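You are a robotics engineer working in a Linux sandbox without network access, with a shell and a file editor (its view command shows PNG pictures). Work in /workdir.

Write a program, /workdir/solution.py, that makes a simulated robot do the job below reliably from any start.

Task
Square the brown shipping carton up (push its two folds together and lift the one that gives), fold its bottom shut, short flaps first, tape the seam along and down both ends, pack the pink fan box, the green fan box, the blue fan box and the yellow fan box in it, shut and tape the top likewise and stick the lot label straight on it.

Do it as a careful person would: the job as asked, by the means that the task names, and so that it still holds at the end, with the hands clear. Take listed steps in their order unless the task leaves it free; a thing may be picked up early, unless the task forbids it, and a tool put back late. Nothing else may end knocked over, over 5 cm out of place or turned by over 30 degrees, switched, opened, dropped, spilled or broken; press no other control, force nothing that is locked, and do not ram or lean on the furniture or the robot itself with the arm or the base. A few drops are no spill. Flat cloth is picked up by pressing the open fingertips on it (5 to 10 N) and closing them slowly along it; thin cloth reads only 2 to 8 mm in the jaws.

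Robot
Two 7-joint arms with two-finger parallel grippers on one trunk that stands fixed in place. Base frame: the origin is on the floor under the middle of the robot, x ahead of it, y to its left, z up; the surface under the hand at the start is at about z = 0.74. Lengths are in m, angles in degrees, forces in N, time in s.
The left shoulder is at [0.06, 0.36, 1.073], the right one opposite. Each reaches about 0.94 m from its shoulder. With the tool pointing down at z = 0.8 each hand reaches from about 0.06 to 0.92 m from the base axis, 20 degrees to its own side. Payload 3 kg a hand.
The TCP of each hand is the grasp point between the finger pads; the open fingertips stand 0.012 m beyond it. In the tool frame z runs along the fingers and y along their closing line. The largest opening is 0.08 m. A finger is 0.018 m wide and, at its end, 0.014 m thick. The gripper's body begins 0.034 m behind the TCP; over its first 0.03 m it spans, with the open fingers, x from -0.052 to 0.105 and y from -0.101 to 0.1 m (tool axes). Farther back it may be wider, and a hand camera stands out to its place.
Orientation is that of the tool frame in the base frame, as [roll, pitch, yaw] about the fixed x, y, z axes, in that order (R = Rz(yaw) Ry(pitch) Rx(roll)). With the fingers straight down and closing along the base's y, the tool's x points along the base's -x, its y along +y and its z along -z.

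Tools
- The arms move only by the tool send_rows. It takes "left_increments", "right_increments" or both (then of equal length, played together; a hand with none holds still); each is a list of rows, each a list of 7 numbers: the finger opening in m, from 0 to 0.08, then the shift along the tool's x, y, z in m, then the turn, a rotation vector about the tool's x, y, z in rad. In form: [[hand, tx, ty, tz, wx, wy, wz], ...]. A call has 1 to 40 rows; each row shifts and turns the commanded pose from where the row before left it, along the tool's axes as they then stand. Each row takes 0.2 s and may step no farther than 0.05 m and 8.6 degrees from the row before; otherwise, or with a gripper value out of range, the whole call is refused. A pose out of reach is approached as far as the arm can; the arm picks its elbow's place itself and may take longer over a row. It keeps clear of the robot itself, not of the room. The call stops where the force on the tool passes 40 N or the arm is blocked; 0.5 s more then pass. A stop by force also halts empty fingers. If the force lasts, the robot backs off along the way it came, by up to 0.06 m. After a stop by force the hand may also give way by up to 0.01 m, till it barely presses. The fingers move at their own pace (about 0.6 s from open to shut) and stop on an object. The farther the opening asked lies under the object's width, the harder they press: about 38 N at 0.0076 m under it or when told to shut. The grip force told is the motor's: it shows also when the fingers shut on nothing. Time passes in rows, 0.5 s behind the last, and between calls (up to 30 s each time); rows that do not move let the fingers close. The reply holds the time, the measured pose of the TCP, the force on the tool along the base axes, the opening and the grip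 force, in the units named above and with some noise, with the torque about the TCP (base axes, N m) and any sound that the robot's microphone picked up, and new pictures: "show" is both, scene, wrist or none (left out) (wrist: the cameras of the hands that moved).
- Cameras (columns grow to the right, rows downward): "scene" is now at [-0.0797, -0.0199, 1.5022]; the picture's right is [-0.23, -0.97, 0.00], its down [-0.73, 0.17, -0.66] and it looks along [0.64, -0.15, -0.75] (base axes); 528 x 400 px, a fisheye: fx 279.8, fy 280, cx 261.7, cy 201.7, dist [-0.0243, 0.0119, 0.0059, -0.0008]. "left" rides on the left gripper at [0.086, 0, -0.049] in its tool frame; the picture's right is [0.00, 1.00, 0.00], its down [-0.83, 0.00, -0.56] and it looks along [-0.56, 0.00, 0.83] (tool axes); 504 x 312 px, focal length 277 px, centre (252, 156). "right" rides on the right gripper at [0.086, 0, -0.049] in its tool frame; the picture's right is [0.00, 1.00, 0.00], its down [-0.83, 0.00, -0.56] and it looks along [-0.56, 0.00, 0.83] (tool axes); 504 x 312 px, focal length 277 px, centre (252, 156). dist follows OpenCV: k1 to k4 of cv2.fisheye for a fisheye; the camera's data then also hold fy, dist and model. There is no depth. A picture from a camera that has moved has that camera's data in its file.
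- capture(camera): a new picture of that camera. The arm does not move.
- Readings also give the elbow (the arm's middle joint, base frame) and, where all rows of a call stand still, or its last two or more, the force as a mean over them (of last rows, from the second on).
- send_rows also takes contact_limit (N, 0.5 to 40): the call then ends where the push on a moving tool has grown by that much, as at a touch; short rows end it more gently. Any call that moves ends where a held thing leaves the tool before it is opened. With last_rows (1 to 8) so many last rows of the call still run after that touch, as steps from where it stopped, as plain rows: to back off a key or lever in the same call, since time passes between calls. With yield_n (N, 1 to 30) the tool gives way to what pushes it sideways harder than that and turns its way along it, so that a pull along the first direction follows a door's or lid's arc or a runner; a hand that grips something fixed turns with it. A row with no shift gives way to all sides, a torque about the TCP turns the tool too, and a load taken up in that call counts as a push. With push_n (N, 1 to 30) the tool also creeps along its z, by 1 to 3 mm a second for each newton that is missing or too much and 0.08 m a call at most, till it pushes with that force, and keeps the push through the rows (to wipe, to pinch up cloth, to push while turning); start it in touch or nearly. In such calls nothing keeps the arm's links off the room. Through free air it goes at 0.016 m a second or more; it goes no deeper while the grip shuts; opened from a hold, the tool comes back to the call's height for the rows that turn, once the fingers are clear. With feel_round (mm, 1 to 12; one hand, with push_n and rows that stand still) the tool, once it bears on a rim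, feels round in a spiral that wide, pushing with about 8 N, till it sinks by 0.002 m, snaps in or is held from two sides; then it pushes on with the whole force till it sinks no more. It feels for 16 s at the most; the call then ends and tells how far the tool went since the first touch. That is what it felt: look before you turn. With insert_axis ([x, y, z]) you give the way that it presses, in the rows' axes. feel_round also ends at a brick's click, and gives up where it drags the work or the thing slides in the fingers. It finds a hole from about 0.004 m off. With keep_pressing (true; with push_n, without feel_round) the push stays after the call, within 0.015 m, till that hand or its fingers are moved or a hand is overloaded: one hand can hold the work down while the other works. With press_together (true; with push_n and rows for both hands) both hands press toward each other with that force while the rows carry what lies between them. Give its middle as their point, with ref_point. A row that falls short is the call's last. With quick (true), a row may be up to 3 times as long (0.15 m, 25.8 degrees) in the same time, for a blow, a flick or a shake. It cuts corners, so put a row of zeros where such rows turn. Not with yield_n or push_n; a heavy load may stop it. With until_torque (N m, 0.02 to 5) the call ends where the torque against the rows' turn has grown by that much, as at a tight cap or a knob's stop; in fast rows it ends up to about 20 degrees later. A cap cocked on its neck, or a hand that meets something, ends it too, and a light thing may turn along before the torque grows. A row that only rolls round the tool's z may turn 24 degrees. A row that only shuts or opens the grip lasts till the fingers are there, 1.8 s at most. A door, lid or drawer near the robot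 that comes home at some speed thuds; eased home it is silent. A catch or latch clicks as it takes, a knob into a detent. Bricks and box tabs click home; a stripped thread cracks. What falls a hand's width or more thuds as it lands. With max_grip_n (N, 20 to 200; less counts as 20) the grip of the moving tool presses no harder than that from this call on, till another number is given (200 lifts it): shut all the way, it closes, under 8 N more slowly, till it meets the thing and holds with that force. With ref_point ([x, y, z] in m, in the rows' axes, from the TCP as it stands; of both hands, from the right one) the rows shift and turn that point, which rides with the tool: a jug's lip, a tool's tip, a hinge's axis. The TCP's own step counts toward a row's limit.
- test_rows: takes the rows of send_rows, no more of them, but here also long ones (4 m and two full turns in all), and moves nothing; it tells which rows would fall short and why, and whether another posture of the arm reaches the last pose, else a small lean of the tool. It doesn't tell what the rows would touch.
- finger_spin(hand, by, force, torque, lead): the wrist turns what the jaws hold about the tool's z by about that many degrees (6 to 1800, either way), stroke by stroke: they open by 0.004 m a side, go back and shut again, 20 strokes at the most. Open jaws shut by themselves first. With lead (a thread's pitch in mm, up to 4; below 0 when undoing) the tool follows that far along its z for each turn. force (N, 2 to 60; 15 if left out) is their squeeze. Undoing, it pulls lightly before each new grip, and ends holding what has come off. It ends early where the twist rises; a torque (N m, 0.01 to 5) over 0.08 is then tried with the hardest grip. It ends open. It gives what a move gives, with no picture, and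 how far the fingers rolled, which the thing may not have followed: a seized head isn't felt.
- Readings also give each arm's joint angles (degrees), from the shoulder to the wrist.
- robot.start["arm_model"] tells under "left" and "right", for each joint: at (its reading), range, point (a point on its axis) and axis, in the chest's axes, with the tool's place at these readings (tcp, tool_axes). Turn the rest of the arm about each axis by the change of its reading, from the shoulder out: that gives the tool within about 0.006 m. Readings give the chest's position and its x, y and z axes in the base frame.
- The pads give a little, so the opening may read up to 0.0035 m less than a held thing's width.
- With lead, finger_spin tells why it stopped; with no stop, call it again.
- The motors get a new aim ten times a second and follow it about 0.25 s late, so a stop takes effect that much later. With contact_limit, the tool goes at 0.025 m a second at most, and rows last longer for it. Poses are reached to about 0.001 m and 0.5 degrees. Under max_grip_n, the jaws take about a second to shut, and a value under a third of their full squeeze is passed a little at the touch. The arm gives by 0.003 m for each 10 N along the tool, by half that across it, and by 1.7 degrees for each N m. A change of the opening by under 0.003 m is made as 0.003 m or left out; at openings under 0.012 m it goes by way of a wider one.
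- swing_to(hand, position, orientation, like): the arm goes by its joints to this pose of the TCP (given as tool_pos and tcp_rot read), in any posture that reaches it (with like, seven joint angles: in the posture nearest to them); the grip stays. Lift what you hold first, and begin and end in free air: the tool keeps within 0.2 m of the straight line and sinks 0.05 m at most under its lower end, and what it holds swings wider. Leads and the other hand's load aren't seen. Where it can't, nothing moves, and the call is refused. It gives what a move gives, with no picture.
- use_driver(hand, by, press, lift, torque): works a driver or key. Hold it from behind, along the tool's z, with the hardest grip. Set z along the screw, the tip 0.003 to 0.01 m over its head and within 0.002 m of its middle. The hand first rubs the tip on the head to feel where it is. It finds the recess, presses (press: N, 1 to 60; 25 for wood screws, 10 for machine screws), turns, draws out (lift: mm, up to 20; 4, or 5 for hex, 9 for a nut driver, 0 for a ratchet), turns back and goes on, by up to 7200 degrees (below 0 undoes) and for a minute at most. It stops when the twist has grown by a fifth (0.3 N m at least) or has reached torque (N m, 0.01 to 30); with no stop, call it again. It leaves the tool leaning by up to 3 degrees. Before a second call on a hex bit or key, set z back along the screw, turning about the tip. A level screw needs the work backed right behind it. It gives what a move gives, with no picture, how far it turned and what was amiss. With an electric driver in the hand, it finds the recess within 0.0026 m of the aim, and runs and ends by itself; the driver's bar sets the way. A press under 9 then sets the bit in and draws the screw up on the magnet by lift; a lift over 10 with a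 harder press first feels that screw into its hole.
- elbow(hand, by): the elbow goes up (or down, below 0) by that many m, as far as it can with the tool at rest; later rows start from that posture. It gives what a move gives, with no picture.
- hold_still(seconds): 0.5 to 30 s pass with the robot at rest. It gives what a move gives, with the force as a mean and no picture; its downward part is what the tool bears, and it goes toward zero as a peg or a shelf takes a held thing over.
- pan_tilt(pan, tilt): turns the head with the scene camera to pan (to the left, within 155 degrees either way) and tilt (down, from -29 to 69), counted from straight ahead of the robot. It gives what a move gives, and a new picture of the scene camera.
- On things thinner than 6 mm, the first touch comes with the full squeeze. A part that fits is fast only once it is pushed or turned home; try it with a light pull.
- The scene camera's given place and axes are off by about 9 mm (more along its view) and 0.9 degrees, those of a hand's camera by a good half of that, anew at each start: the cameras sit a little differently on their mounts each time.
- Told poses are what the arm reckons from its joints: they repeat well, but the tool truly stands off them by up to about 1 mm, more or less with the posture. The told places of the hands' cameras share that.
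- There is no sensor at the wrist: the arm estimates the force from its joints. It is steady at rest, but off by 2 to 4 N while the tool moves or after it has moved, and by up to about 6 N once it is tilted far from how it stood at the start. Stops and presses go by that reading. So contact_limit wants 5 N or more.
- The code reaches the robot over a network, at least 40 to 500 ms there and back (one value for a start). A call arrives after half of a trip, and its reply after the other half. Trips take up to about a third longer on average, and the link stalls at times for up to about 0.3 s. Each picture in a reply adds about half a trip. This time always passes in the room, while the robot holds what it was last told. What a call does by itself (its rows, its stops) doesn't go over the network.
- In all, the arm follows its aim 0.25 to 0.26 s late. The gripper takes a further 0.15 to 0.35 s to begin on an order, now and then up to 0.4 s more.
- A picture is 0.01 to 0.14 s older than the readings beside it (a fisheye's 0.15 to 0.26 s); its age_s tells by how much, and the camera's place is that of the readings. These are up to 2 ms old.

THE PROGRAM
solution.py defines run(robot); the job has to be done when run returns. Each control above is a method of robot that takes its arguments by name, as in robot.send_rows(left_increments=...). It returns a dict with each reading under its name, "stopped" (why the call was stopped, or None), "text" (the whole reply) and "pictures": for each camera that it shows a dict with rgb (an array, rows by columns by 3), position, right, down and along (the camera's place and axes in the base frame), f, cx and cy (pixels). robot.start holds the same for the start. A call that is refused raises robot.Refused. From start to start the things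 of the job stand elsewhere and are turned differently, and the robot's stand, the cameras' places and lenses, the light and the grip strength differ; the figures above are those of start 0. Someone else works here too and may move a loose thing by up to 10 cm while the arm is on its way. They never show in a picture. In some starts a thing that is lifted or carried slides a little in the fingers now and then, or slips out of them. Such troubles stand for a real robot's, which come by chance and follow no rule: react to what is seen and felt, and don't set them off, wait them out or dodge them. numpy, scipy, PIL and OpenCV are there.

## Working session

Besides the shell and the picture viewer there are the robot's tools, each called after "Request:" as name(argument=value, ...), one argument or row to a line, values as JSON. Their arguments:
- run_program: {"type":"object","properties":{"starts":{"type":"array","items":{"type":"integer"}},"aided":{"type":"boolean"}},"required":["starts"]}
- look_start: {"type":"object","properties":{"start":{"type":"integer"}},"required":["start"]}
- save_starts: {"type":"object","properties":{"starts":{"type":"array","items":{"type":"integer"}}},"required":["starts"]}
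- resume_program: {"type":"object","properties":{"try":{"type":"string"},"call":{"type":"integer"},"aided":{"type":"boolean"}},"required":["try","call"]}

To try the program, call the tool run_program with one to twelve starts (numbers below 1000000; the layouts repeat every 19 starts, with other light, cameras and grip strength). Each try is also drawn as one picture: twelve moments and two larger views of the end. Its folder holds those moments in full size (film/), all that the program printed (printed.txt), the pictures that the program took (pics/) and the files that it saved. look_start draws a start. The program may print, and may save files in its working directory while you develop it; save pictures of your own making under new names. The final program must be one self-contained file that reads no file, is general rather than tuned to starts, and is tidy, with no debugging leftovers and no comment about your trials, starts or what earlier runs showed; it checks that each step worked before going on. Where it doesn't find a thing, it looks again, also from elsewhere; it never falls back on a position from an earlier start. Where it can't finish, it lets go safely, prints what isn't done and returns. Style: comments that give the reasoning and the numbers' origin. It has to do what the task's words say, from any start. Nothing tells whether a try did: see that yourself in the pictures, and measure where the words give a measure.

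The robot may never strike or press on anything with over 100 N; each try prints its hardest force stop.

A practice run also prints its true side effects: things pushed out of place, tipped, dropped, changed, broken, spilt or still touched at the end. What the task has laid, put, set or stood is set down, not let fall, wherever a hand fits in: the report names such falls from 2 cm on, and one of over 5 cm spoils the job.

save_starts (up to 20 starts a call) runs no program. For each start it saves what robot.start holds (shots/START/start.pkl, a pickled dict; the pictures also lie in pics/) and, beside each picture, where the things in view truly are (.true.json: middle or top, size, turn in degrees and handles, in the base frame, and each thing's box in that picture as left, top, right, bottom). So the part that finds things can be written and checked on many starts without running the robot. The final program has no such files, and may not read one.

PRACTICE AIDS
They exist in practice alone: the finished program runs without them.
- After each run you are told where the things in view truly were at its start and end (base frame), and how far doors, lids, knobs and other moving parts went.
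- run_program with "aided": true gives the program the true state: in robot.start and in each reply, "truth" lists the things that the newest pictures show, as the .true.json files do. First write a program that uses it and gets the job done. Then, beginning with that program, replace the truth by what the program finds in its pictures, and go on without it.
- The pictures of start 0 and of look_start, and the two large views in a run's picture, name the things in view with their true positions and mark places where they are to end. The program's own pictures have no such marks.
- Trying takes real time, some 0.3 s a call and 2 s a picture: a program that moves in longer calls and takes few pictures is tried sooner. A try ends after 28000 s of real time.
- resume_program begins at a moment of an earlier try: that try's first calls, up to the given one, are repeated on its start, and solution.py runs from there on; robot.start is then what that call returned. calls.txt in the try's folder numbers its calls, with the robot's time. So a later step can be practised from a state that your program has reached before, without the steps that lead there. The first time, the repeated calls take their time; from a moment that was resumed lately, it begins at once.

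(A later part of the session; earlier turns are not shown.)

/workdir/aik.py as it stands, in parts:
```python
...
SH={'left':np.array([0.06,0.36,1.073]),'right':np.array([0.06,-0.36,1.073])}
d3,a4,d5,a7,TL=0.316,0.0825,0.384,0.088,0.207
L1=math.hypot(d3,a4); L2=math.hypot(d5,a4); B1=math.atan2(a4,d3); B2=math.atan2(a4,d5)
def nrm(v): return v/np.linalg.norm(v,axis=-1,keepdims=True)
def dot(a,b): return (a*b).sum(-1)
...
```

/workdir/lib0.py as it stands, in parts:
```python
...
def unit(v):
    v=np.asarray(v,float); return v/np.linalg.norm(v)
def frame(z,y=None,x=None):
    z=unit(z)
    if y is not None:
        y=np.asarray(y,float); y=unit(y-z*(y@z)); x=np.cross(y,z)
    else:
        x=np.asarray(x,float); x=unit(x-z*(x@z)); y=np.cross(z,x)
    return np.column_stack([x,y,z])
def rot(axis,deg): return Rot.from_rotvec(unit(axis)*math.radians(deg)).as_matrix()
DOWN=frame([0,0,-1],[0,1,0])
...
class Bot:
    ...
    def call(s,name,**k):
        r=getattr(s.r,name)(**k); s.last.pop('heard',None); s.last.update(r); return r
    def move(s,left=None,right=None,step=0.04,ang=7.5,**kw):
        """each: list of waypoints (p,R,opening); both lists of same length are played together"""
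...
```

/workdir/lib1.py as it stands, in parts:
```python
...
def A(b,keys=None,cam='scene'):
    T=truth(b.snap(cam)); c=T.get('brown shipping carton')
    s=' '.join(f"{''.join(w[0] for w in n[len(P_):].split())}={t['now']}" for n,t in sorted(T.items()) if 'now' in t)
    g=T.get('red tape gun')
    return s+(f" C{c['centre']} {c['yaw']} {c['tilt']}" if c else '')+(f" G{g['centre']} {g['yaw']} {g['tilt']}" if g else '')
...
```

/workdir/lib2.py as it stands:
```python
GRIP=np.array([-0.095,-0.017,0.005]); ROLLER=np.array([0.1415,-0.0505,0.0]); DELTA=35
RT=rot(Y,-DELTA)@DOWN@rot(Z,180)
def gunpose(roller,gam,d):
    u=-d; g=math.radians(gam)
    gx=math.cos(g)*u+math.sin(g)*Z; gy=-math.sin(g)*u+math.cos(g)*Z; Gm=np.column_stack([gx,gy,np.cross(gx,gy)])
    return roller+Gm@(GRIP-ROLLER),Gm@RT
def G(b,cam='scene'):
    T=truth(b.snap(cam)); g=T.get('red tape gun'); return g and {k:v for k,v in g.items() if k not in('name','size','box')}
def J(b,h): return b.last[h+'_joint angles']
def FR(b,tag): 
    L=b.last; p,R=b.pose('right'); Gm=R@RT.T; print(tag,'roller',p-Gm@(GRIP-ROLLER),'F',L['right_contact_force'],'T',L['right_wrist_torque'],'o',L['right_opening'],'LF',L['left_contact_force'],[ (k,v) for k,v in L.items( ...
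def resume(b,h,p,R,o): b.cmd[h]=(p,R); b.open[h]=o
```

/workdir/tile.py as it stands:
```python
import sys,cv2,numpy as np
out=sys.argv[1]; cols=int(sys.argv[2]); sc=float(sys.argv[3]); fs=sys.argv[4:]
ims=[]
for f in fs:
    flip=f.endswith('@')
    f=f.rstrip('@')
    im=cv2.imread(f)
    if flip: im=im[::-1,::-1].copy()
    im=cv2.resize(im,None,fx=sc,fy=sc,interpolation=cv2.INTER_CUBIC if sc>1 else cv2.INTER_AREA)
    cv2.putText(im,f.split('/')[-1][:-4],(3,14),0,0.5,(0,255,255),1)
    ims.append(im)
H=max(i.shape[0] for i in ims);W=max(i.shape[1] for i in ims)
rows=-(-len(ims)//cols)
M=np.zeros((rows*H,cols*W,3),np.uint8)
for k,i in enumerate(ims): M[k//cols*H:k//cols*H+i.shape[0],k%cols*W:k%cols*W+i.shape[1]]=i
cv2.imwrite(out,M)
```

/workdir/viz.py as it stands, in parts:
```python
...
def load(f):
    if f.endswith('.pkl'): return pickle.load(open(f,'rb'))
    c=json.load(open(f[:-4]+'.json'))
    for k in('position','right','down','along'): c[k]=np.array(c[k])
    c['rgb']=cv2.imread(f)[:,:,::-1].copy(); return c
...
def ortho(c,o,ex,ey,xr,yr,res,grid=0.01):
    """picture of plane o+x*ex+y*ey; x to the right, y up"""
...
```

```bash
cd /workdir && R=runs/029_start4; head -5 $R/printed.txt | cut -c1-220; python3 tile.py v/a.png 3 1.2 $R/l1.png@ $R/s1.png $R/l2.png@ $R/l3.png@ $R/l4.png@ $R/s4.png; tail -14 $R/calls.txt
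```

```text
[-51.9, 16.0, 36.4, 132.6, 41.5, 56.1, -135.8]
(0.03, 0.0105, 285) roller [ 0.5374 -0.1331  0.9413] F [-0.9, -2.1, 0.0] T [0.29, 0.26, -0.01] o 0.0221 LF [0.7, 1.3, -1.4] [('heard', 'rip, rip, rip')]
(0.08, 0.0105, 300) roller [ 0.5378 -0.0811  0.9411] F [-1.1, -1.1, 0.1] T [0.02, 0.13, 0.05] o 0.0221 LF [1.7, 1.9, -1.5] [('heard', 'rip, rip, rip')]
(0.115, 0.0105, 315) roller [ 0.5389 -0.0477  0.9407] F [-1.1, -1.8, 0.0] T [0.24, 0.16, 0.0] o 0.0218 LF [1.4, 3.0, -1.1] [('heard', 'rip')]
(0.123, 0.0105, 318) roller [ 0.5392 -0.0366  0.9372] F [-1.3, -0.7, -2.5] T [0.62, 0.31, 0.1] o 0.0221 LF [1.5, 2.8, -1.1] []
123 256.0 s capture
124 257.8 s send_rows
125 258.3 s capture
126 260.2 s send_rows
127 260.6 s capture
128 262.4 s send_rows
129 262.8 s capture
130 263.3 s capture
131 263.9 s capture
132 266.8 s send_rows
133 267.2 s capture
134 272.1 s send_rows
135 272.6 s capture
136 273.2 s capture
```

View /workdir/v/a.png

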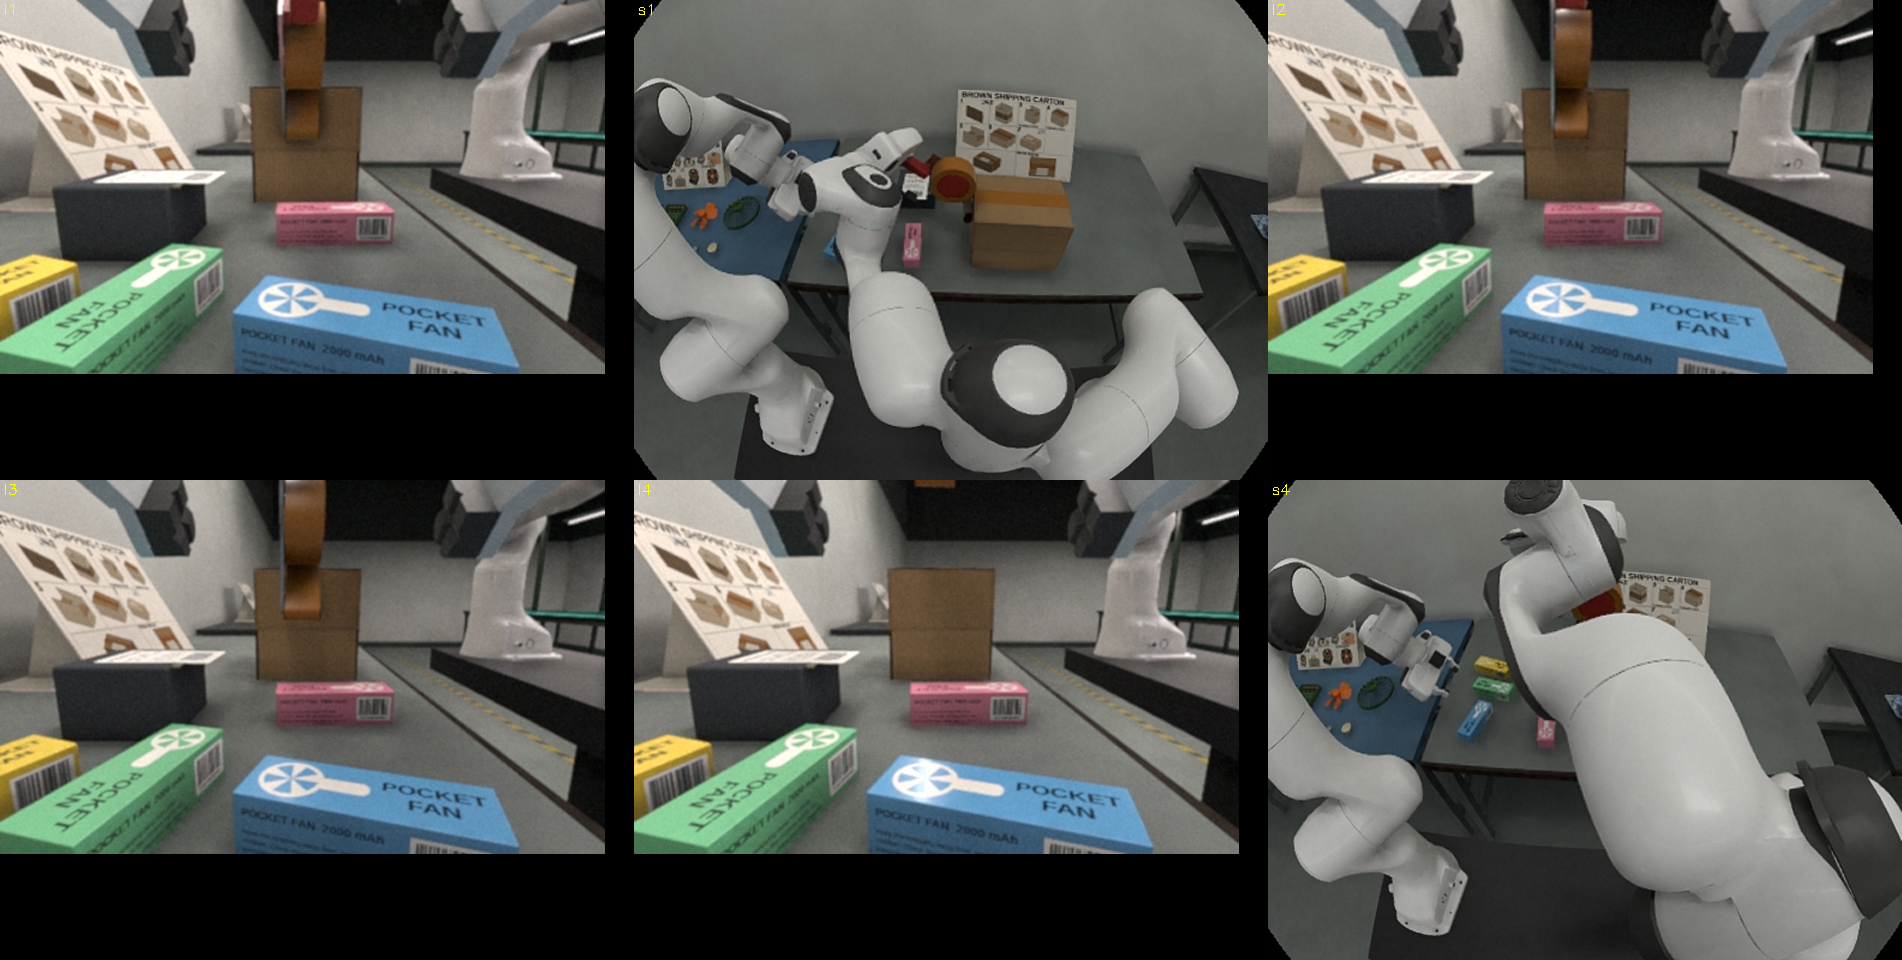

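```bash
cd /workdir && sed -n 72,95p runs/026_start4/calls.txt | tr '\n' ';'; cat > e11.py <<'EOF'
def run(robot):
    b=Bot(robot)
    C=np.array([0.5395,-0.163,0.929]); d=unit([0.003,0.244,0])
    RH=frame(-Z*math.cos(.15)-d*math.sin(.15),x=d); tip=lambda h:(C+d*0.06+Z*h-RH@[0,0,0.012],RH,0.08)
    W=lambda e,h,g:gunpose(C+d*e+Z*h,g,d)
    resume(b,'left',*tip(-0.003)); resume(b,'right',*W(-0.143,-0.05,272),0)
    b.move(left=tip(-0.004))
    for e in (-0.1345,-0.133,-0.1315,-0.130,-0.128,-0.126,-0.124):
        b.move(right=W(-0.142,-0.075,272),step=0.01); r=b.call('hold_still',seconds=0.6); print('free',r['right_mean force'],r['right_wrist_torque'],r.get('heard'))
        b.move(right=W(e,-0.075,272),step=0.003)
        r=b.move(right=W(e,-0.02,272),step=0.005); FR(b,e)
        r=b.call('hold_still',seconds=0.6); print('   mean',r['right_mean force'],r['right_wrist_torque'],r.get('heard'))
        r=b.move(right=W(-0.142,-0.02,272),step=0.005); print('   off',r.get('heard'))
    print(A(b))
EOF
cat lib0.py lib1.py lib2.py e11.py > solution.py
```

```text
72 173.9 s send_rows;73 174.3 s capture;74 178.3 s send_rows;75 180.9 s send_rows;76 181.3 s capture;77 183.1 s send_rows;78 183.5 s capture;79 184.2 s capture;80 184.7 s capture;81 187.1 s send_rows;82 187.4 s capture;83 189.1 s send_rows;84 190.4 s send_rows;85 191.7 s send_rows;86 192.9 s send_rows;87 193.4 s capture;88 195.3 s send_rows;89 196.8 s send_rows;90 198.4 s send_rows;91 200.3 s send_rows;92 200.7 s capture;93 201.2 s capture;94 201.8 s capture;
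```

Request:
resume_program(
  try="026_start4",
  call=82,
  aided=true,
)

```text
start 4: the program ran to its end; ended at 270 s after 44 calls; force stops 0; side effects: pk carton back bottom is still touched; pk carton front bottom is still touched; pk gun is still touched; picture: runs/030_start4/film.png
truly, at the start (base frame, m): brown shipping carton middle [0.545, -0.085, 0.742], turned -90.0 degrees; pink fan box middle [0.51, 0.115, 0.759], turned 0.0 degrees; brown shipping carton inside top [0.5, -0.085, 0.828], turned -90.0 degrees; green fan box middle [0.643, 0.307, 0.759], turned 76.0 degrees; blue fan box middle [0.512, 0.334, 0.759], turned 163.0 degrees; yellow fan box middle [0.744, 0.33, 0.759], turned -110.0 degrees; lot label middle [0.695, 0.13, 0.815], turned -90.0 degrees; brown shipping carton left wall middle [0.545, -0.05, 0.749], turned to 2.0 degrees (shut 90.0, open 0.0); brown shipping carton left bottom flap middle [0.455, -0.05, 0.749], turned to 0.0 degrees (shut 90.0, open 0.0); brown shipping carton front bottom flap middle [0.451, -0.085, 0.742], turned to 0.0 degrees (shut 90.0, open 0.0); brown shipping carton left top flap middle [0.635, -0.05, 0.749], turned to 0.0 degrees (shut 90.0, open 0.0); brown shipping carton back wall middle [0.545, -0.255, 0.752], turned to 178.0 degrees (shut 90.0, open 0.0); brown shipping carton front top flap middle [0.639, -0.085, 0.742], turned to 0.0 degrees (shut 90.0, open 0.0); brown shipping carton back bottom flap middle [0.451, -0.255, 0.752], turned to 0.0 degrees (shut 90.0, open 0.0); brown shipping carton back top flap middle [0.639, -0.255, 0.752], turned to 0.0 degrees (shut 90.0, open 0.0); label feeder middle [0.721, 0.13, 0.777], turned -90.0 degrees
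truly, at the end (base frame, m): brown shipping carton middle [0.452, -0.162, 0.876], turned -91.0 degrees; pink fan box middle [0.509, 0.121, 0.759], turned 3.0 degrees; brown shipping carton inside top [0.539, -0.163, 0.921], turned -91.0 degrees; green fan box middle [0.643, 0.307, 0.759], turned 76.0 degrees; blue fan box middle [0.512, 0.334, 0.759], turned 163.0 degrees; yellow fan box middle [0.744, 0.33, 0.759], turned -110.0 degrees; lot label middle [0.695, 0.13, 0.815], turned -90.0 degrees; brown shipping carton left bottom flap middle [0.54, -0.084, 0.922], turned to 91.1 degrees (shut 90.0, open 0.0); brown shipping carton back bottom flap middle [0.583, -0.163, 0.927], turned to 90.3 degrees (shut 90.0, open 0.0); brown shipping carton front bottom flap middle [0.495, -0.162, 0.927], turned to 90.3 degrees (shut 90.0, open 0.0); brown shipping carton left wall middle [0.541, -0.041, 0.876], turned to 89.9 degrees (shut 90.0, open 0.0); red tape gun middle [0.539, -0.354, 1.055], turned -56.0 degrees; brown shipping carton back wall middle [0.626, -0.164, 0.876], turned to 90.1 degrees (shut 90.0, open 0.0); brown shipping carton left top flap middle [0.541, -0.041, 0.787], turned to 0.0 degrees (shut 90.0, open 0.0); brown shipping carton back top flap middle [0.626, -0.164, 0.783], turned to 0.3 degrees (shut 90.0, open 0.0); brown shipping carton front top flap middle [0.453, -0.162, 0.783], turned to 1.3 degrees (shut 90.0, open 0.0)
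truly, parts that move: brown shipping carton left wall turns from 90 (shut) to 0 (open) degrees: 2 at the start, 2 to 89.9 on the way, 89.9 at the end; brown shipping carton left bottom flap turns from 90 (shut) to 0 (open) degrees: 0 at the start, 0 to 91.1 on the way, 91.1 at the end; brown shipping carton front bottom flap turns from 90 (shut) to 0 (open) degrees: 0 at the start, 0 to 90.3 on the way, 90.3 at the end; brown shipping carton left top flap turns from 90 (shut) to 0 (open) degrees: 0 at the start, 0 to 0 on the way, 0 at the end; brown shipping carton back wall turns from 90 (shut) to 0 (open) degrees: 178 at the start, 90.1 to 178 on the way, 90.1 at the end; brown shipping carton front top flap turns from 90 (shut) to 0 (open) degrees: 0 at the start, 0 to 1.4 on the way, 1.3 at the end; brown shipping carton back bottom flap turns from 90 (shut) to 0 (open) degrees: 0 at the start, 0 to 90.3 on the way, 90.3 at the end; brown shipping carton back top flap turns from 90 (shut) to 0 (open) degrees: 0 at the start, 0 to 0.5 on the way, 0.3 at the end
free [0.22, -0.74, -4.35] [0.36, 0.03, 0.04] None
-0.1345 roller [ 0.5361 -0.2982  0.9101] F [-1.0, -1.7, -4.2] T [0.45, 0.1, 0.09] o 0.0221 LF [1.0, 0.5, 13.5] []
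   mean [-0.86, -1.64, -4.21] [0.39, 0.13, 0.13] None
   off None
free [-1.22, 0.37, -5.41] [0.25, -0.1, -0.05] None
-0.133 roller [ 0.5361 -0.2982  0.9109] F [-0.6, -1.9, -4.8] T [0.1, 0.18, 0.05] o 0.0221 LF [-0.3, 1.7, 15.3] []
   mean [-0.63, -2.15, -4.59] [0.01, 0.17, 0.04] None
   off None
free [-0.64, -0.69, -3.07] [0.32, 0.27, 0.15] None
-0.1315 roller [ 0.5359 -0.2978  0.9116] F [-0.4, -1.8, -4.9] T [0.13, 0.11, -0.18] o 0.0221 LF [0.6, 0.5, 13.5] []
   mean [-0.33, -1.64, -4.79] [0.14, 0.08, -0.18] None
   off None
free [-0.73, -0.37, -4.12] [0.39, 0.16, 0.03] None
-0.13 roller [ 0.5361 -0.2978  0.9111] F [-0.9, -3.1, -5.1] T [-0.25, 0.12, -0.04] o 0.0221 LF [0.5, 0.4, 13.2] []
   mean [-0.57, -3.12, -4.82] [-0.15, 0.1, -0.02] None
   off None
free [-0.71, -1.01, -3.82] [0.31, 0.37, 0.01] None
-0.128 roller [ 0.5358 -0.2977  0.9111] F [0.1, -3.8, -4.0] T [-0.21, 0.19, -0.02] o 0.0221 LF [-0.5, 1.1, 14.3] []
   mean [-0.75, -3.82, -4.4] [-0.11, 0.2, -0.02] None
   off None
free [-0.33, -0.78, -4.15] [0.19, 0.05, 0.05] None
-0.126 roller [ 0.5356 -0.2973  0.9116] F [-1.6, -3.5, -5.7] T [-0.26, 0.22, -0.09] o 0.0221 LF [0.5, 1.1, 13.7] [('heard', 'rip')]
   mean [-1.44, -3.63, -5.53] [-0.26, 0.24, -0.08] None
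   off None
free [-0.55, 0.2, -3.66] [0.34, 0.11, 0.09] None
-0.124 roller [ 0.5356 -0.2971  0.9117] F [-1.1, -4.0, -5.8] T [-0.47, 0.11, -0.07] o 0.0221 LF [0.4, 1.2, 13.2] [('heard', 'rip')]
   mean [-0.94, -4.03, -5.44] [-0.45, 0.11, -0.06] None
   off None
bbf=90.3 btf=0.3 bw=90.1 fbf=90.3 ftf=1.3 lbf=91.1 ltf=0.0 lw=89.9 C[0.452, -0.162, 0.876] -91.0 90 G[0.539, -0.354, 1.055] -56.0 91
```

```bash
cd /workdir && cat > col.py <<'EOF'
import numpy as np, math
from aik import SH,d3,a4,d5,a7,TL,L1,L2,B1,B2,nrm,dot
def posts(h,p,R,n=48,maxsw=40,minm=8):
    S=SH[h]; z=R[:,2]; ph=np.arange(n)*2*np.pi/n
    u=np.cos(ph)[:,None]*R[:,0]+np.sin(ph)[:,None]*R[:,1]
    W=p-TL*z+a7*u; v=W-S; D=np.linalg.norm(v,axis=1); e=v/D[:,None]
    ce=(L1**2+L2**2-D**2)/(2*L1*L2); ok=abs(ce)<1; el=np.arccos(np.clip(ce,-1,1)); j4=np.pi-el+B1+B2
    aw=np.arccos(np.clip((L2**2+D**2-L1**2)/(2*L2*D),-1,1)); af=aw+B2
    a6=np.cross(z,u); out=[]
    for s in (1,-1):
        k=a6-e*dot(a6,e)[:,None]; kn=np.linalg.norm(k,axis=1); k=k/np.maximum(kn,1e-9)[:,None]
        c=np.cos(af)*dot(e,a6)/np.sin(af)/np.maximum(kn,1e-9); good=ok&(abs(c)<1); c=np.clip(c,-1,1)
        m=c[:,None]*k+s*np.sqrt(1-c*c)[:,None]*np.cross(e,k)
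        f=np.cos(af)[:,None]*e-np.sin(af)[:,None]*m
        E=W-L2*(np.cos(aw)[:,None]*e-np.sin(aw)[:,None]*m)
        as_=np.arccos(np.clip((L1**2+D**2-L2**2)/(2*L1*D),-1,1))+B1
        up=np.cos(as_)[:,None]*e+np.sin(as_)[:,None]*m
        a4x=np.cross(m,e)
        j6=np.degrees(np.arctan2(dot(f,-u),dot(f,z))); j6=np.where(j6<-100,j6+360,j6)
        j5=np.degrees(np.arctan2(dot(np.cross(a4x,a6),f),dot(a4x,a6)))
        j2=np.degrees(np.arccos(up[:,2]))
        sw=np.degrees(np.arccos(np.clip(dot(m,nrm(np.array([0,0,1.])-e*e[:,2:3])),-1,1)))
        mg=np.minimum.reduce([99-j2,174-np.degrees(j4),np.degrees(j4)-45,164-abs(j5),j6+33,179-j6])
        g=good&(sw<maxsw)&(mg>minm)
        if not g.any(): continue
        N=g.sum(); T=lambda q:np.tile(q,(N,1))
        Wg,fg,ag,Eg,ug=W[g],f[g],a6[g],E[g],up[g]
        pts=[S+ug*0.1,S+ug*0.2,S+ug*0.29,Eg,Wg-fg*0.36,Wg-fg*0.29,Wg-fg*0.22,Wg-fg*0.15+SIDE*ag*0.06,Wg-fg*0.075+SIDE*ag*0.08,Wg+SIDE*ag*0.07,Wg,
             T(p-0.25*z),T(p-0.2*z),T(p-0.15*z),T(p-0.11*z)]+[T(p-0.062*z+R[:,1]*y) for y in(-0.075,-0.035,0,0.035,0.075)]+[T(p+R@[0.086,0,-0.052])]
        out.append((np.stack(pts,1),mg[g],sw[g]))
    if not out: return None
    return tuple(np.concatenate([o[i] for o in out]) for i in range(3))
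SIDE=1
RAD=np.array([.065,.065,.065,.085,.06,.06,.055,.04,.04,.05,.055,.05,.05,.048,.045,.032,.032,.032,.032,.032,.024])
def clearance(A,B,extra=None):
    d=np.linalg.norm(A[0][:,None,:,None]-B[0][None,:,None],axis=-1)-RAD[:,None]-RAD[None]
    d=d.min((2,3))
    if extra is not None:
        P,r=extra; d=np.minimum(d,(np.linalg.norm(B[0][:,:,None]-P,axis=-1)-RAD[:,None]-r).min((1,2))[None])
    return d
EOF
cat > k3.py <<'EOF'
import col,sys
from col import *
exec(open('lib0.py').read())
ROLLER=np.array([0.1415,-0.0505,0.0])
def gun(roller,gam,d,delta,gx_):
    u=-d; g=math.radians(gam)
    gx=math.cos(g)*u+math.sin(g)*Z; gy=-math.sin(g)*u+math.cos(g)*Z; Gm=np.column_stack([gx,gy,np.cross(gx,gy)])
    o=roller-Gm@ROLLER
    P=np.array([o+Gm@q for q in([.032,.008,0],[-.05,-.017,0],[-.1,-.017,0],[-.14,-.017,0],[.11,-.04,0],[.1415,-.05,0])]); r=np.array([.06,.02,.02,.02,.03,.028])
    return o+Gm@[gx_,-0.017,0.004],Gm@rot(Y,-delta)@DOWN@rot(Z,180),(P,r)
if __name__=='__main__':
    C=np.array([0.5395,-0.163,0.929]); d=Y
    for s in (1,-1):
        col.SIDE=s
        p,R,ex=gun(C+d*0.128+Z*0.009,320,d,35,-0.095); A=posts('right',p,R,maxsw=25,minm=0); B=posts('left',C+[0,0.45,0],frame([0,-0.4,-1],x=[0,1,0]),n=96,maxsw=25,minm=0)
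        c=clearance(A,B,ex); print(s,c.min(),np.median(c),c.max())
        RH=frame(-Z*math.cos(.15)-d*math.sin(.15),x=d)
        p,R,ex=gun(C-d*0.03+Z*0.012,272,d,35,-0.095); A=posts('right',p,R,maxsw=25,minm=0); B=posts('left',C+d*0.06+Z*0.012,RH,n=96,maxsw=25,minm=0)
        c=clearance(A,B,ex); print(s,c.min(),np.median(c),c.max())
    AZ=range(90,286,15)
    for delta,gx_ in ((0,-0.06),(20,-0.075),(35,-0.095),(50,-0.12)):
        print('delta',delta,'       ',''.join(f'{a:5d}' for a in AZ))
        for c in ([0.47,-0.1],[0.47,-0.25],[0.55,-0.1],[0.55,-0.25],[0.63,-0.1],[0.63,-0.25]):
            s=f'{str(c):16}'
            for az in AZ:
                d=rot(Z,az)@X; m=99
                for top in (0.93,0.845):
                    C=np.array([*c,top])
                    for e,h,g in ((-.135,-.06,272),(-.135,.01,272),(0,.012,280),(.135,.01,312),(.135,-.06,312)):
                        A=posts('right',*gun(C+d*e+Z*h,g,d,delta,gx_)[:2],maxsw=45,minm=-50); m=min(m,-99 if A is None else A[1].max())
                s+='   --' if m<0 else f'{m:5.0f}'
            print(s)
EOF
python3 k3.py
```

```text
1 -0.015516254524743624 0.05642866025814434 0.07072018878998214
1 0.014839477279821489 0.014839477279821489 0.014839477279821489
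-1 -0.015516254524743624 0.004691819061913467 0.02225832812423411
-1 -0.02089531261255894 0.014839477279821489 0.014839477279821489
delta 0            90  105  120  135  150  165  180  195  210  225  240  255  270  285
[0.47, -0.1]        5   --   --    7   --   --   --   --   16   34   21   10   --   --
[0.47, -0.25]      --   --    7   --   --   --   --   14   29   42   35   31   29   22
[0.55, -0.1]        5   --   --    1   --    5   --   10   19   --   --   --   --   --
[0.55, -0.25]      --   --    5   --   --   --    5   24   24    8   --   --   --   --
[0.63, -0.1]        1   --   --   --    8   16   12   --   --   --   --   --   --   --
[0.63, -0.25]      --   --   --    2    9    4   16    3   --   --   --   --   --   --
delta 20            90  105  120  135  150  165  180  195  210  225  240  255  270  285
[0.47, -0.1]       10    1   18   19   12   --   --   --    3   22   21   10    1   --
[0.47, -0.25]       5   11   13    3   --   --   --    2   19   36   35   31   31   17
[0.55, -0.1]       14    4   15   25    0   --   --   --   17   --   --   --   --   --
[0.55, -0.25]       6   16   23    6   --   --   --   12   24    9   --   --   --   --
[0.63, -0.1]       13    7   15   14   --   13    8   --   --   --   --   --   --   --
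[0.63, -0.25]       6   14   19   --    7    0    4   --   --   --   --   --   --   --
delta 35            90  105  120  135  150  165  180  195  210  225  240  255  270  285
[0.47, -0.1]       15   21   25   24   16    4   --   --   --   12   22   13    7    8
[0.47, -0.25]      12   15   14    4   --   --   --   --   11   29   37   34   35   13
[0.55, -0.1]       26   33   35   32   21    6    2   --    4   --   --   --   --   --
[0.55, -0.25]      26   27   23   17    0   --   --   --   19   10   --   --   --   --
[0.63, -0.1]       30   39   49   40   20    7   13   --   --   --   --   --   --   --
[0.63, -0.25]      36   40   34   21    4    6    2   --   --   --   --   --   --   --
delta 50            90  105  120  135  150  165  180  195  210  225  240  255  270  285
[0.47, -0.1]       13   19   25   23   15    7   --   --   --    3   22   16   15   18
[0.47, -0.25]      13   15   14    8    2   --   --   --    4   21   38   38   40   15
[0.55, -0.1]       17   32   36   35   20   10    3   --   --   --   --   --   --   --
[0.55, -0.25]      24   27   26   13    5   --   --   --   12   12    6    6   12   --
[0.63, -0.1]       --   39   49   42   27   16    7   --   --   --   --   --   --   --
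[0.63, -0.25]      38   41   37   21   12    6    1   --   --   --   --   --   --   --
```

```bash
cd /workdir && cat > k4.py <<'EOF'
from k3 import *
import itertools
def search(c,top,az,delta=35,gx_=-0.095,gf=312,swr=30,swl=35):
    d=rot(Z,az)@X; f=np.cross(d,Z); C=np.array([*c,top])
    Gs=[]
    for e,h,g in ((.115,.012,305),(.135,.005,gf),(.135,-.06,gf)):
        p,R,ex=gun(C+d*e+Z*h,g,d,delta,gx_); A=posts('right',p,R,n=120,maxsw=swr,minm=10)
        if A is None: return None
        i=np.argsort(A[2])[:1] if NAT else np.arange(0,len(A[2]),max(1,len(A[2])//6))
        Gs.append((tuple(a[i] for a in A),ex))
    res=[]
    for e,l,lean,dirn,yaw in itertools.product((-0.06,0.0,0.05),(0.06,),(0,25,45),(0,45,90,135,180),(0,)):
        if lean==0 and dirn: continue
        w=rot(Z,dirn)@f   # lean direction, from the far side round to the left
        z=-Z*math.cos(math.radians(lean))-w*math.sin(math.radians(lean))
        R=frame(z,x=w if lean==0 else Z)
        B=posts('left',C+d*e+f*l-z*0.012,R,n=120,maxsw=swl,minm=10)
        if B is None: continue
        i=np.argsort(B[2])[:1] if NAT else np.arange(0,len(B[2]),max(1,len(B[2])//8)); B=tuple(a[i] for a in B)
        cl=np.min([clearance(A,B,ex).max(0) for A,ex in Gs],0); k=cl.argmax()
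        res.append((round(cl[k],3),e,l,lean,dirn,int(B[2][k]),int(B[1][k])))
    return sorted(res)[::-1][:2]
NAT=int(sys.argv[1])
for c in ([0.5,-0.12],[0.5,-0.25],[0.58,-0.12],[0.58,-0.25]):
    for az in (90,105,120,135):
        print(c,az,search(c,0.93,az))
EOF
python3 k4.py 1; python3 k4.py 0
```

```text
[0.5, -0.12] 90 [(np.float64(-0.051), 0.05, 0.06, 0, 0, 1, 55), (np.float64(-0.063), 0.05, 0.06, 45, 90, 1, 58)]
[0.5, -0.12] 105 [(np.float64(-0.03), 0.05, 0.06, 0, 0, 1, 60), (np.float64(-0.041), 0.05, 0.06, 45, 45, 0, 60)]
[0.5, -0.12] 120 [(np.float64(0.012), 0.05, 0.06, 45, 0, 0, 45), (np.float64(0.006), 0.05, 0.06, 25, 0, 1, 55)]
[0.5, -0.12] 135 [(np.float64(0.052), 0.0, 0.06, 45, 0, 1, 48), (np.float64(0.047), -0.06, 0.06, 25, 0, 0, 36)]
[0.5, -0.25] 90 [(np.float64(-0.061), 0.05, 0.06, 45, 45, 1, 22), (np.float64(-0.062), 0.05, 0.06, 45, 90, 3, 53)]
[0.5, -0.25] 105 [(np.float64(-0.019), 0.05, 0.06, 25, 0, 2, 11), (np.float64(-0.022), 0.0, 0.06, 45, 45, 4, 30)]
[0.5, -0.25] 120 [(np.float64(0.012), 0.05, 0.06, 45, 0, 1, 21), (np.float64(0.006), 0.05, 0.06, 25, 0, 0, 31)]
[0.5, -0.25] 135 None
[0.58, -0.12] 90 [(np.float64(-0.051), -0.06, 0.06, 45, 180, 3, 42), (np.float64(-0.066), -0.06, 0.06, 45, 135, 0, 30)]
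[0.58, -0.12] 105 [(np.float64(-0.059), 0.05, 0.06, 25, 90, 0, 61), (np.float64(-0.061), 0.05, 0.06, 25, 45, 0, 44)]
[0.58, -0.12] 120 [(np.float64(0.0), 0.05, 0.06, 25, 0, 2, 34), (np.float64(-0.005), 0.05, 0.06, 45, 0, 1, 19)]
[0.58, -0.12] 135 [(np.float64(0.044), 0.0, 0.06, 45, 0, 2, 25), (np.float64(0.025), 0.0, 0.06, 25, 0, 1, 33)]
[0.58, -0.25] 90 [(np.float64(-0.072), 0.0, 0.06, 25, 180, 3, 10), (np.float64(-0.078), 0.05, 0.06, 25, 135, 1, 38)]
[0.58, -0.25] 105 [(np.float64(-0.041), 0.05, 0.06, 45, 45, 4, 19), (np.float64(-0.042), 0.05, 0.06, 25, 45, 0, 17)]
[0.58, -0.25] 120 [(np.float64(-0.006), 0.0, 0.06, 45, 45, 4, 24), (np.float64(-0.023), 0.05, 0.06, 0, 0, 1, 18)]
[0.58, -0.25] 135 [(np.float64(0.012), 0.05, 0.06, 45, 0, 4, 19), (np.float64(0.006), 0.05, 0.06, 25, 0, 3, 24)]
[0.5, -0.12] 90 [(np.float64(-0.04), -0.06, 0.06, 45, 135, 7, 30), (np.float64(-0.041), 0.05, 0.06, 45, 45, 34, 47)]
[0.5, -0.12] 105 [(np.float64(0.006), 0.05, 0.06, 25, 0, 25, 44), (np.float64(0.004), 0.05, 0.06, 45, 0, 31, 27)]
[0.5, -0.12] 120 [(np.float64(0.052), 0.0, 0.06, 45, 0, 29, 33), (np.float64(0.034), 0.0, 0.06, 25, 0, 23, 43)]
[0.5, -0.12] 135 [(np.float64(0.089), -0.06, 0.06, 45, 0, 23, 32), (np.float64(0.07), -0.06, 0.06, 25, 0, 16, 37)]
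[0.5, -0.25] 90 [(np.float64(-0.041), 0.05, 0.06, 45, 45, 18, 23), (np.float64(-0.042), 0.05, 0.06, 25, 45, 22, 26)]
[0.5, -0.25] 105 [(np.float64(-0.006), 0.05, 0.06, 25, 0, 33, 11), (np.float64(-0.006), 0.0, 0.06, 45, 45, 29, 32)]
[0.5, -0.25] 120 [(np.float64(0.012), 0.05, 0.06, 45, 0, 8, 20), (np.float64(0.006), 0.05, 0.06, 25, 0, 13, 30)]
[0.5, -0.25] 135 None
[0.58, -0.12] 90 [(np.float64(-0.041), 0.0, 0.06, 25, 180, 15, 48), (np.float64(-0.045), -0.06, 0.06, 45, 180, 33, 46)]
[0.58, -0.12] 105 [(np.float64(-0.023), 0.0, 0.06, 25, 45, 34, 33), (np.float64(-0.024), 0.0, 0.06, 45, 45, 32, 33)]
[0.58, -0.12] 120 [(np.float64(0.012), 0.05, 0.06, 45, 0, 14, 20), (np.float64(0.007), 0.0, 0.06, 25, 0, 30, 17)]
[0.58, -0.12] 135 [(np.float64(0.052), 0.0, 0.06, 45, 0, 6, 25), (np.float64(0.034), 0.0, 0.06, 25, 0, 6, 33)]
[0.58, -0.25] 90 [(np.float64(-0.048), 0.05, 0.06, 45, 90, 33, 40), (np.float64(-0.054), -0.06, 0.06, 45, 135, 30, 19)]
[0.58, -0.25] 105 [(np.float64(-0.041), 0.05, 0.06, 45, 45, 4, 19), (np.float64(-0.042), 0.05, 0.06, 25, 45, 6, 18)]
[0.58, -0.25] 120 [(np.float64(-0.004), 0.0, 0.06, 25, 45, 34, 16), (np.float64(-0.006), 0.0, 0.06, 45, 45, 12, 25)]
[0.58, -0.25] 135 [(np.float64(0.016), -0.06, 0.06, 45, 45, 32, 20), (np.float64(0.012), 0.05, 0.06, 45, 0, 19, 17)]
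```

```bash
cd /workdir && cat > lay.py <<'EOF'
import json,glob,numpy as np
def things(s):
    T={}
    for f in sorted(glob.glob(f'shots/{s}/pics/*.true.json')):
        t=json.load(open(f)); t=t if isinstance(t,list) else t.get('things',t)
        for x in t: T.setdefault(x['name'],x)
    return T
if __name__=='__main__':
    names=set()
    for s in range(19):
        T=things(s); names|=set(T)
        g=lambda n:(f"{T[n]['centre'][0]:.2f},{T[n]['centre'][1]:5.2f},{T[n]['yaw']:4.0f}" if n in T else ' '*15)
        print(f'{s:2d}',*[g(n)+' |' for n in('brown shipping carton','red tape gun','label feeder','pink fan box','green fan box','blue fan box','yellow fan box')],[ (n[:8],g(n)) for n in T if 'leaf' in n or 'instr' in n])
    print([n for n in names if 'carton ' not in n])
EOF
python3 lay.py; cat > k5.py <<'EOF'
from k3 import *
def marg(c,az,delta,gx_,gf=312):
    d=rot(Z,az)@X; m=99
    for top in (0.93,0.845):
        C=np.array([*c,top])
        for e,h,g in ((-.135,-.06,272),(-.135,.01,272),(0,.012,280),(.135,.01,gf),(.135,-.06,gf)):
            A=posts('right',*gun(C+d*e+Z*h,g,d,delta,gx_)[:2],n=180,maxsw=40,minm=-50); m=min(m,-99 if A is None else A[1].max())
    return m
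if __name__=='__main__':
  AZ=range(180,271,10)
  for delta,gx_ in ((0,-0.055),(15,-0.07)):
    print('delta',delta,'       ',''.join(f'{a:5d}' for a in AZ))
    for x in (0.45,0.5,0.55,0.6):
      for y in (-0.12,-0.2,-0.28,-0.36):
        print(f'{str([x,y]):16}'+''.join('   --' if (m:=marg([x,y],az,delta,gx_))<0 else f'{m:5.0f}' for az in AZ))
EOF
python3 k5.py
```

```text
 0                 |                 | 0.79,-0.16, -75 | 0.61,-0.12,-167 | 0.51,-0.02,   9 | 0.65, 0.09, 178 | 0.85, 0.09, -49 | []
 1 0.46,-0.14, -88 |                 | 0.70,-0.04, -76 | 0.40, 0.06, 102 | 0.54, 0.06,  -1 | 0.53, 0.20,  21 | 0.72, 0.13,-143 | [('leaflet', '0.89,-0.25, -88')]
 2                 |                 | 0.80, 0.01, -65 | 0.57,-0.05, 172 | 0.56, 0.04, -10 | 0.63, 0.21, -40 | 0.84, 0.19, -49 | [('leaflet', '0.99,-0.40, -90')]
 3                 |                 | 0.71, 0.08, -84 | 0.44, 0.09,   3 | 0.60, 0.10, -99 | 0.51, 0.21, 102 | 0.65, 0.31, 150 | [('leaflet', '0.89,-0.30, -87')]
 4 0.55,-0.09, -90 |                 | 0.72, 0.13, -90 | 0.51, 0.12,   0 | 0.64, 0.31,  76 | 0.51, 0.33, 163 | 0.74, 0.33,-110 | []
 5 0.68,-0.14,-107 |                 | 0.84, 0.10, -79 | 0.56, 0.05, -16 | 0.67, 0.16,   3 | 0.65, 0.30,  -6 | 0.81, 0.33,-134 | []
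 6 0.67,-0.17, -61 |                 | 0.82, 0.07,-115 | 0.65, 0.04,  21 | 0.61, 0.17, 146 | 0.62, 0.34, 123 | 0.86, 0.21,  -4 | []
 7 0.56,-0.31, -83 |                 | 0.77,-0.09, -64 | 0.53,-0.12,   0 | 0.54, 0.02,-157 | 0.56, 0.17,-159 | 0.77, 0.08, -47 | []
 8 0.64,-0.30, -75 | 0.69,-0.68,  -3 |                 | 0.65,-0.11,-179 | 0.51,-0.04, -13 | 0.62, 0.09,-164 | 0.82, 0.07,-160 | []
 9 0.59,-0.14, -90 |                 | 0.77, 0.08, -90 | 0.56, 0.07,   0 | 0.56, 0.14,   2 | 0.56, 0.29,-121 | 0.69, 0.22,  57 | []
10 0.60,-0.27,-100 |                 | 0.80,-0.08,-107 | 0.53,-0.03,   8 | 0.66, 0.00, -80 | 0.56, 0.18, 121 | 0.75, 0.17,-128 | []
11 0.56,-0.14, -72 | 0.60,-0.50,  24 |                 | 0.53, 0.04,  14 | 0.53, 0.17,-177 | 0.54, 0.27,-157 | 0.69, 0.32, -75 | []
12                 |                 | 0.73,-0.06,-118 | 0.44, 0.10, 125 | 0.47,-0.03, -13 | 0.60, 0.22,  -1 | 0.76, 0.13,-173 | []
13 0.59,-0.17, -85 |                 |                 | 0.48, 0.05,   6 | 0.47, 0.14,  -6 | 0.52, 0.29,-111 | 0.70, 0.21,  10 | [('leaflet', '0.90,-0.37, -98')]
14                 |                 | 0.77, 0.08, -90 | 0.59, 0.06, 149 | 0.80, 0.27, -15 | 0.48, 0.26, -62 | 0.62, 0.31, 162 | [('leaflet', '0.99,-0.25, -90')]
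15 0.59,-0.25, -81 |                 |                 | 0.69,-0.04,-171 | 0.69, 0.05,   1 | 0.60, 0.21, 145 | 0.84, 0.18, 107 | []
16                 | 0.50,-0.54,   9 | 0.64, 0.04, -78 | 0.43, 0.01, -11 | 0.47, 0.10,   6 | 0.57, 0.19,-166 | 0.81, 0.13, -78 | []
17 0.63,-0.23, -88 |                 | 0.79,-0.02,-116 | 0.52,-0.00,  30 | 0.58, 0.14,  -2 | 0.63, 0.25, 162 | 0.83, 0.14, -14 | []
18 0.63,-0.18, -60 | 0.69,-0.55,  19 |                 | 0.57, 0.04, -25 | 0.57, 0.19, 179 | 0.60, 0.33, 153 | 0.81, 0.27, -42 | []
['blue fan box', 'brown shipping carton', 'lot label', 'yellow fan box', 'leaflet', 'pink fan box', 'red tape gun', 'label feeder', 'green fan box']
delta 0           180  190  200  210  220  230  240  250  260  270
[0.45, -0.12]      --   --    3   15   27   38   32   26   20   16
[0.45, -0.2]       --   --   11   22   32   42   39   35   32   30
[0.45, -0.28]      --    9   20   30   40   45   39   36   38   32
[0.45, -0.36]      11   21   30   40   45   38   37   38   32   26
[0.5, -0.12]       --   --   11   23   30   21   10   --   --   --
[0.5, -0.2]        --    6   18   30   34   27   20   15   11    9
[0.5, -0.28]        4   15   27   38   35   29   25   21   20   21
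[0.5, -0.36]       15   26   37   37   31   27   24   23   24   19
[0.55, -0.12]      --    7   19   21    7   --   --   --   --   --
[0.55, -0.2]        0   13   25   25   13   --   --   --   --   --
[0.55, -0.28]      10   22   33   23   13    3   --   --   --   --
[0.55, -0.36]      20   32   26   18    9    0   --   --   --   --
[0.6, -0.12]        8   15   12   --   --   --   --   --   --   --
[0.6, -0.2]         9   21   14   --   --   --   --   --   --   --
[0.6, -0.28]       16   24   11   --   --   --   --   --   --   --
[0.6, -0.36]       26   16   --   --   --   --   --   --   --   --
delta 15           180  190  200  210  220  230  240  250  260  270
[0.45, -0.12]      --   --   --    6   17   29   32   26   20   17
[0.45, -0.2]       --   --    2   14   24   35   39   35   32   31
[0.45, -0.28]      --    1   12   23   33   43   42   40   38   38
[0.45, -0.36]       2   13   24   34   44   44   39   39   39   33
[0.5, -0.12]       --   --    1   13   26   20   10   --   --   --
[0.5, -0.2]        --   --    9   20   32   27   20   14   11    9
[0.5, -0.28]       --    6   18   29   34   29   25   22   21   22
[0.5, -0.36]        6   18   29   37   31   27   25   24   25   11
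[0.55, -0.12]      --   --    9   21    7   --   --   --   --   --
[0.55, -0.2]       --    3   16   24   13   --   --   --   --   --
[0.55, -0.28]      --   12   25   23   14    4   --   --   --   --
[0.55, -0.36]      11   23   26   18    9    0   --   --   --   --
[0.6, -0.12]        2    6   11   --   --   --   --   --   --   --
[0.6, -0.2]        --   10   13   --   --   --   --   --   --   --
[0.6, -0.28]        6   19   10   --   --   --   --   --   --   --
[0.6, -0.36]       16   16   --   --   --   --   --   --   --   --
```

```bash
cd /workdir && cat > k6.py <<'EOF'
from k3 import *
def marg(c,az,delta,gx_,gs=280,gf=312):
    d=rot(Z,az)@X; m=99
    for top in (0.93,0.845):
        C=np.array([*c,top])
        for e,h,g in ((-.135,-.06,gs),(-.135,.01,gs),(0,.012,280),(.135,.01,gf),(.135,-.06,gf)):
            A=posts('right',*gun(C+d*e+Z*h,g,d,delta,gx_)[:2],n=180,maxsw=40,minm=-50); m=min(m,-99 if A is None else A[1].max())
    return m
AZ=range(240,291,10)
for delta,gx_ in ((35,-0.095),(50,-0.115),(60,-0.125),(70,-0.125)):
    print('delta',delta,'       ',''.join(f'{a:5d}' for a in AZ))
    for x in (0.45,0.5,0.54,0.58):
      for y in (-0.15,-0.23,-0.31):
        print(f'{str([x,y]):16}'+''.join('   --' if (m:=marg([x,y],az,delta,gx_))<0 else f'{m:5.0f}' for az in AZ))
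EOF
python3 k6.py; cat > edge.py <<'EOF'
from viz import *
from lay import things
ims=[]
for s in range(19):
    c=load(f'shots/{s}/pics/000_scene.png')
    im=ortho(c,[0,0,0.74],[0,-1,0],[1,0,0],(-0.45,0.8),(0.25,1.05),0.0032,grid=0.1)
    cv2.putText(im,str(s),(150,240),0,0.8,(0,0,255),2); ims.append(im)
ims.append(ims[0]*0)
cv2.imwrite('v/a.png',np.vstack([np.hstack(ims[i:i+4]) for i in range(0,20,4)]))
EOF
python3 edge.py
```

```text
delta 35           240  250  260  270  280  290
[0.45, -0.15]      32   43   40   37   36   21
[0.45, -0.23]      40   49   47   43   32   16
[0.45, -0.31]      50   49   43   35   22    8
[0.5, -0.15]       33   28   23   20   19   --
[0.5, -0.23]       38   34   32   30   10   --
[0.5, -0.31]       39   37   35   17   --   --
[0.54, -0.15]      17    9    2   --   --   --
[0.54, -0.23]      24   19   15   14   --   --
[0.54, -0.31]      25   22   21   --   --   --
[0.58, -0.15]      --   --   --   --   --   --
[0.58, -0.23]       1   --   --   --   --   --
[0.58, -0.31]       5   --   --   --   --   --
delta 50           240  250  260  270  280  290
[0.45, -0.15]      25   37   45   44   43   27
[0.45, -0.23]      34   45   52   50   36   18
[0.45, -0.31]      44   55   52   38   23    3
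[0.5, -0.15]       32   34   31   30   29    0
[0.5, -0.23]       40   40   39   38   18   --
[0.5, -0.31]       45   43   41   23   --   --
[0.54, -0.15]      24   20   16   14   12   --
[0.54, -0.23]      31   28   26   26   --   --
[0.54, -0.31]      33   31   31    5   --   --
[0.58, -0.15]       4   --   --   --   --   --
[0.58, -0.23]      14   10    8    8   --   --
[0.58, -0.31]      18   15   15   --   --   --
delta 60           240  250  260  270  280  290
[0.45, -0.15]      19   31   44   49   49   33
[0.45, -0.23]      29   40   52   55   40   24
[0.45, -0.31]      40   51   55   42   27    7
[0.5, -0.15]       26   39   37   37   37   13
[0.5, -0.23]       35   45   45   44   25   --
[0.5, -0.31]       46   49   47   30    6   --
[0.54, -0.15]      29   27   25   24   23   --
[0.54, -0.23]      36   34   34   34    7   --
[0.54, -0.31]      39   38   38   16   --   --
[0.58, -0.15]      13    9    7    7    1   --
[0.58, -0.23]      22   20   20   20   --   --
[0.58, -0.31]      26   25   26   --   --   --
delta 70           240  250  260  270  280  290
[0.45, -0.15]      13   25   37   50   56   42
[0.45, -0.23]      23   35   46   52   48   33
[0.45, -0.31]      34   45   48   47   35   18
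[0.5, -0.15]       20   32   45   45   46   27
[0.5, -0.23]       29   41   52   52   36   14
[0.5, -0.31]       40   52   55   39   20   --
[0.54, -0.15]      25   35   34   35   35    8
[0.54, -0.23]      34   42   43   44   23   --
[0.54, -0.31]      44   46   47   29   --   --
[0.58, -0.15]      22   21   22   23   21   --
[0.58, -0.23]      31   31   31   33    3   --
[0.58, -0.31]      35   35   37   15   --   --
```

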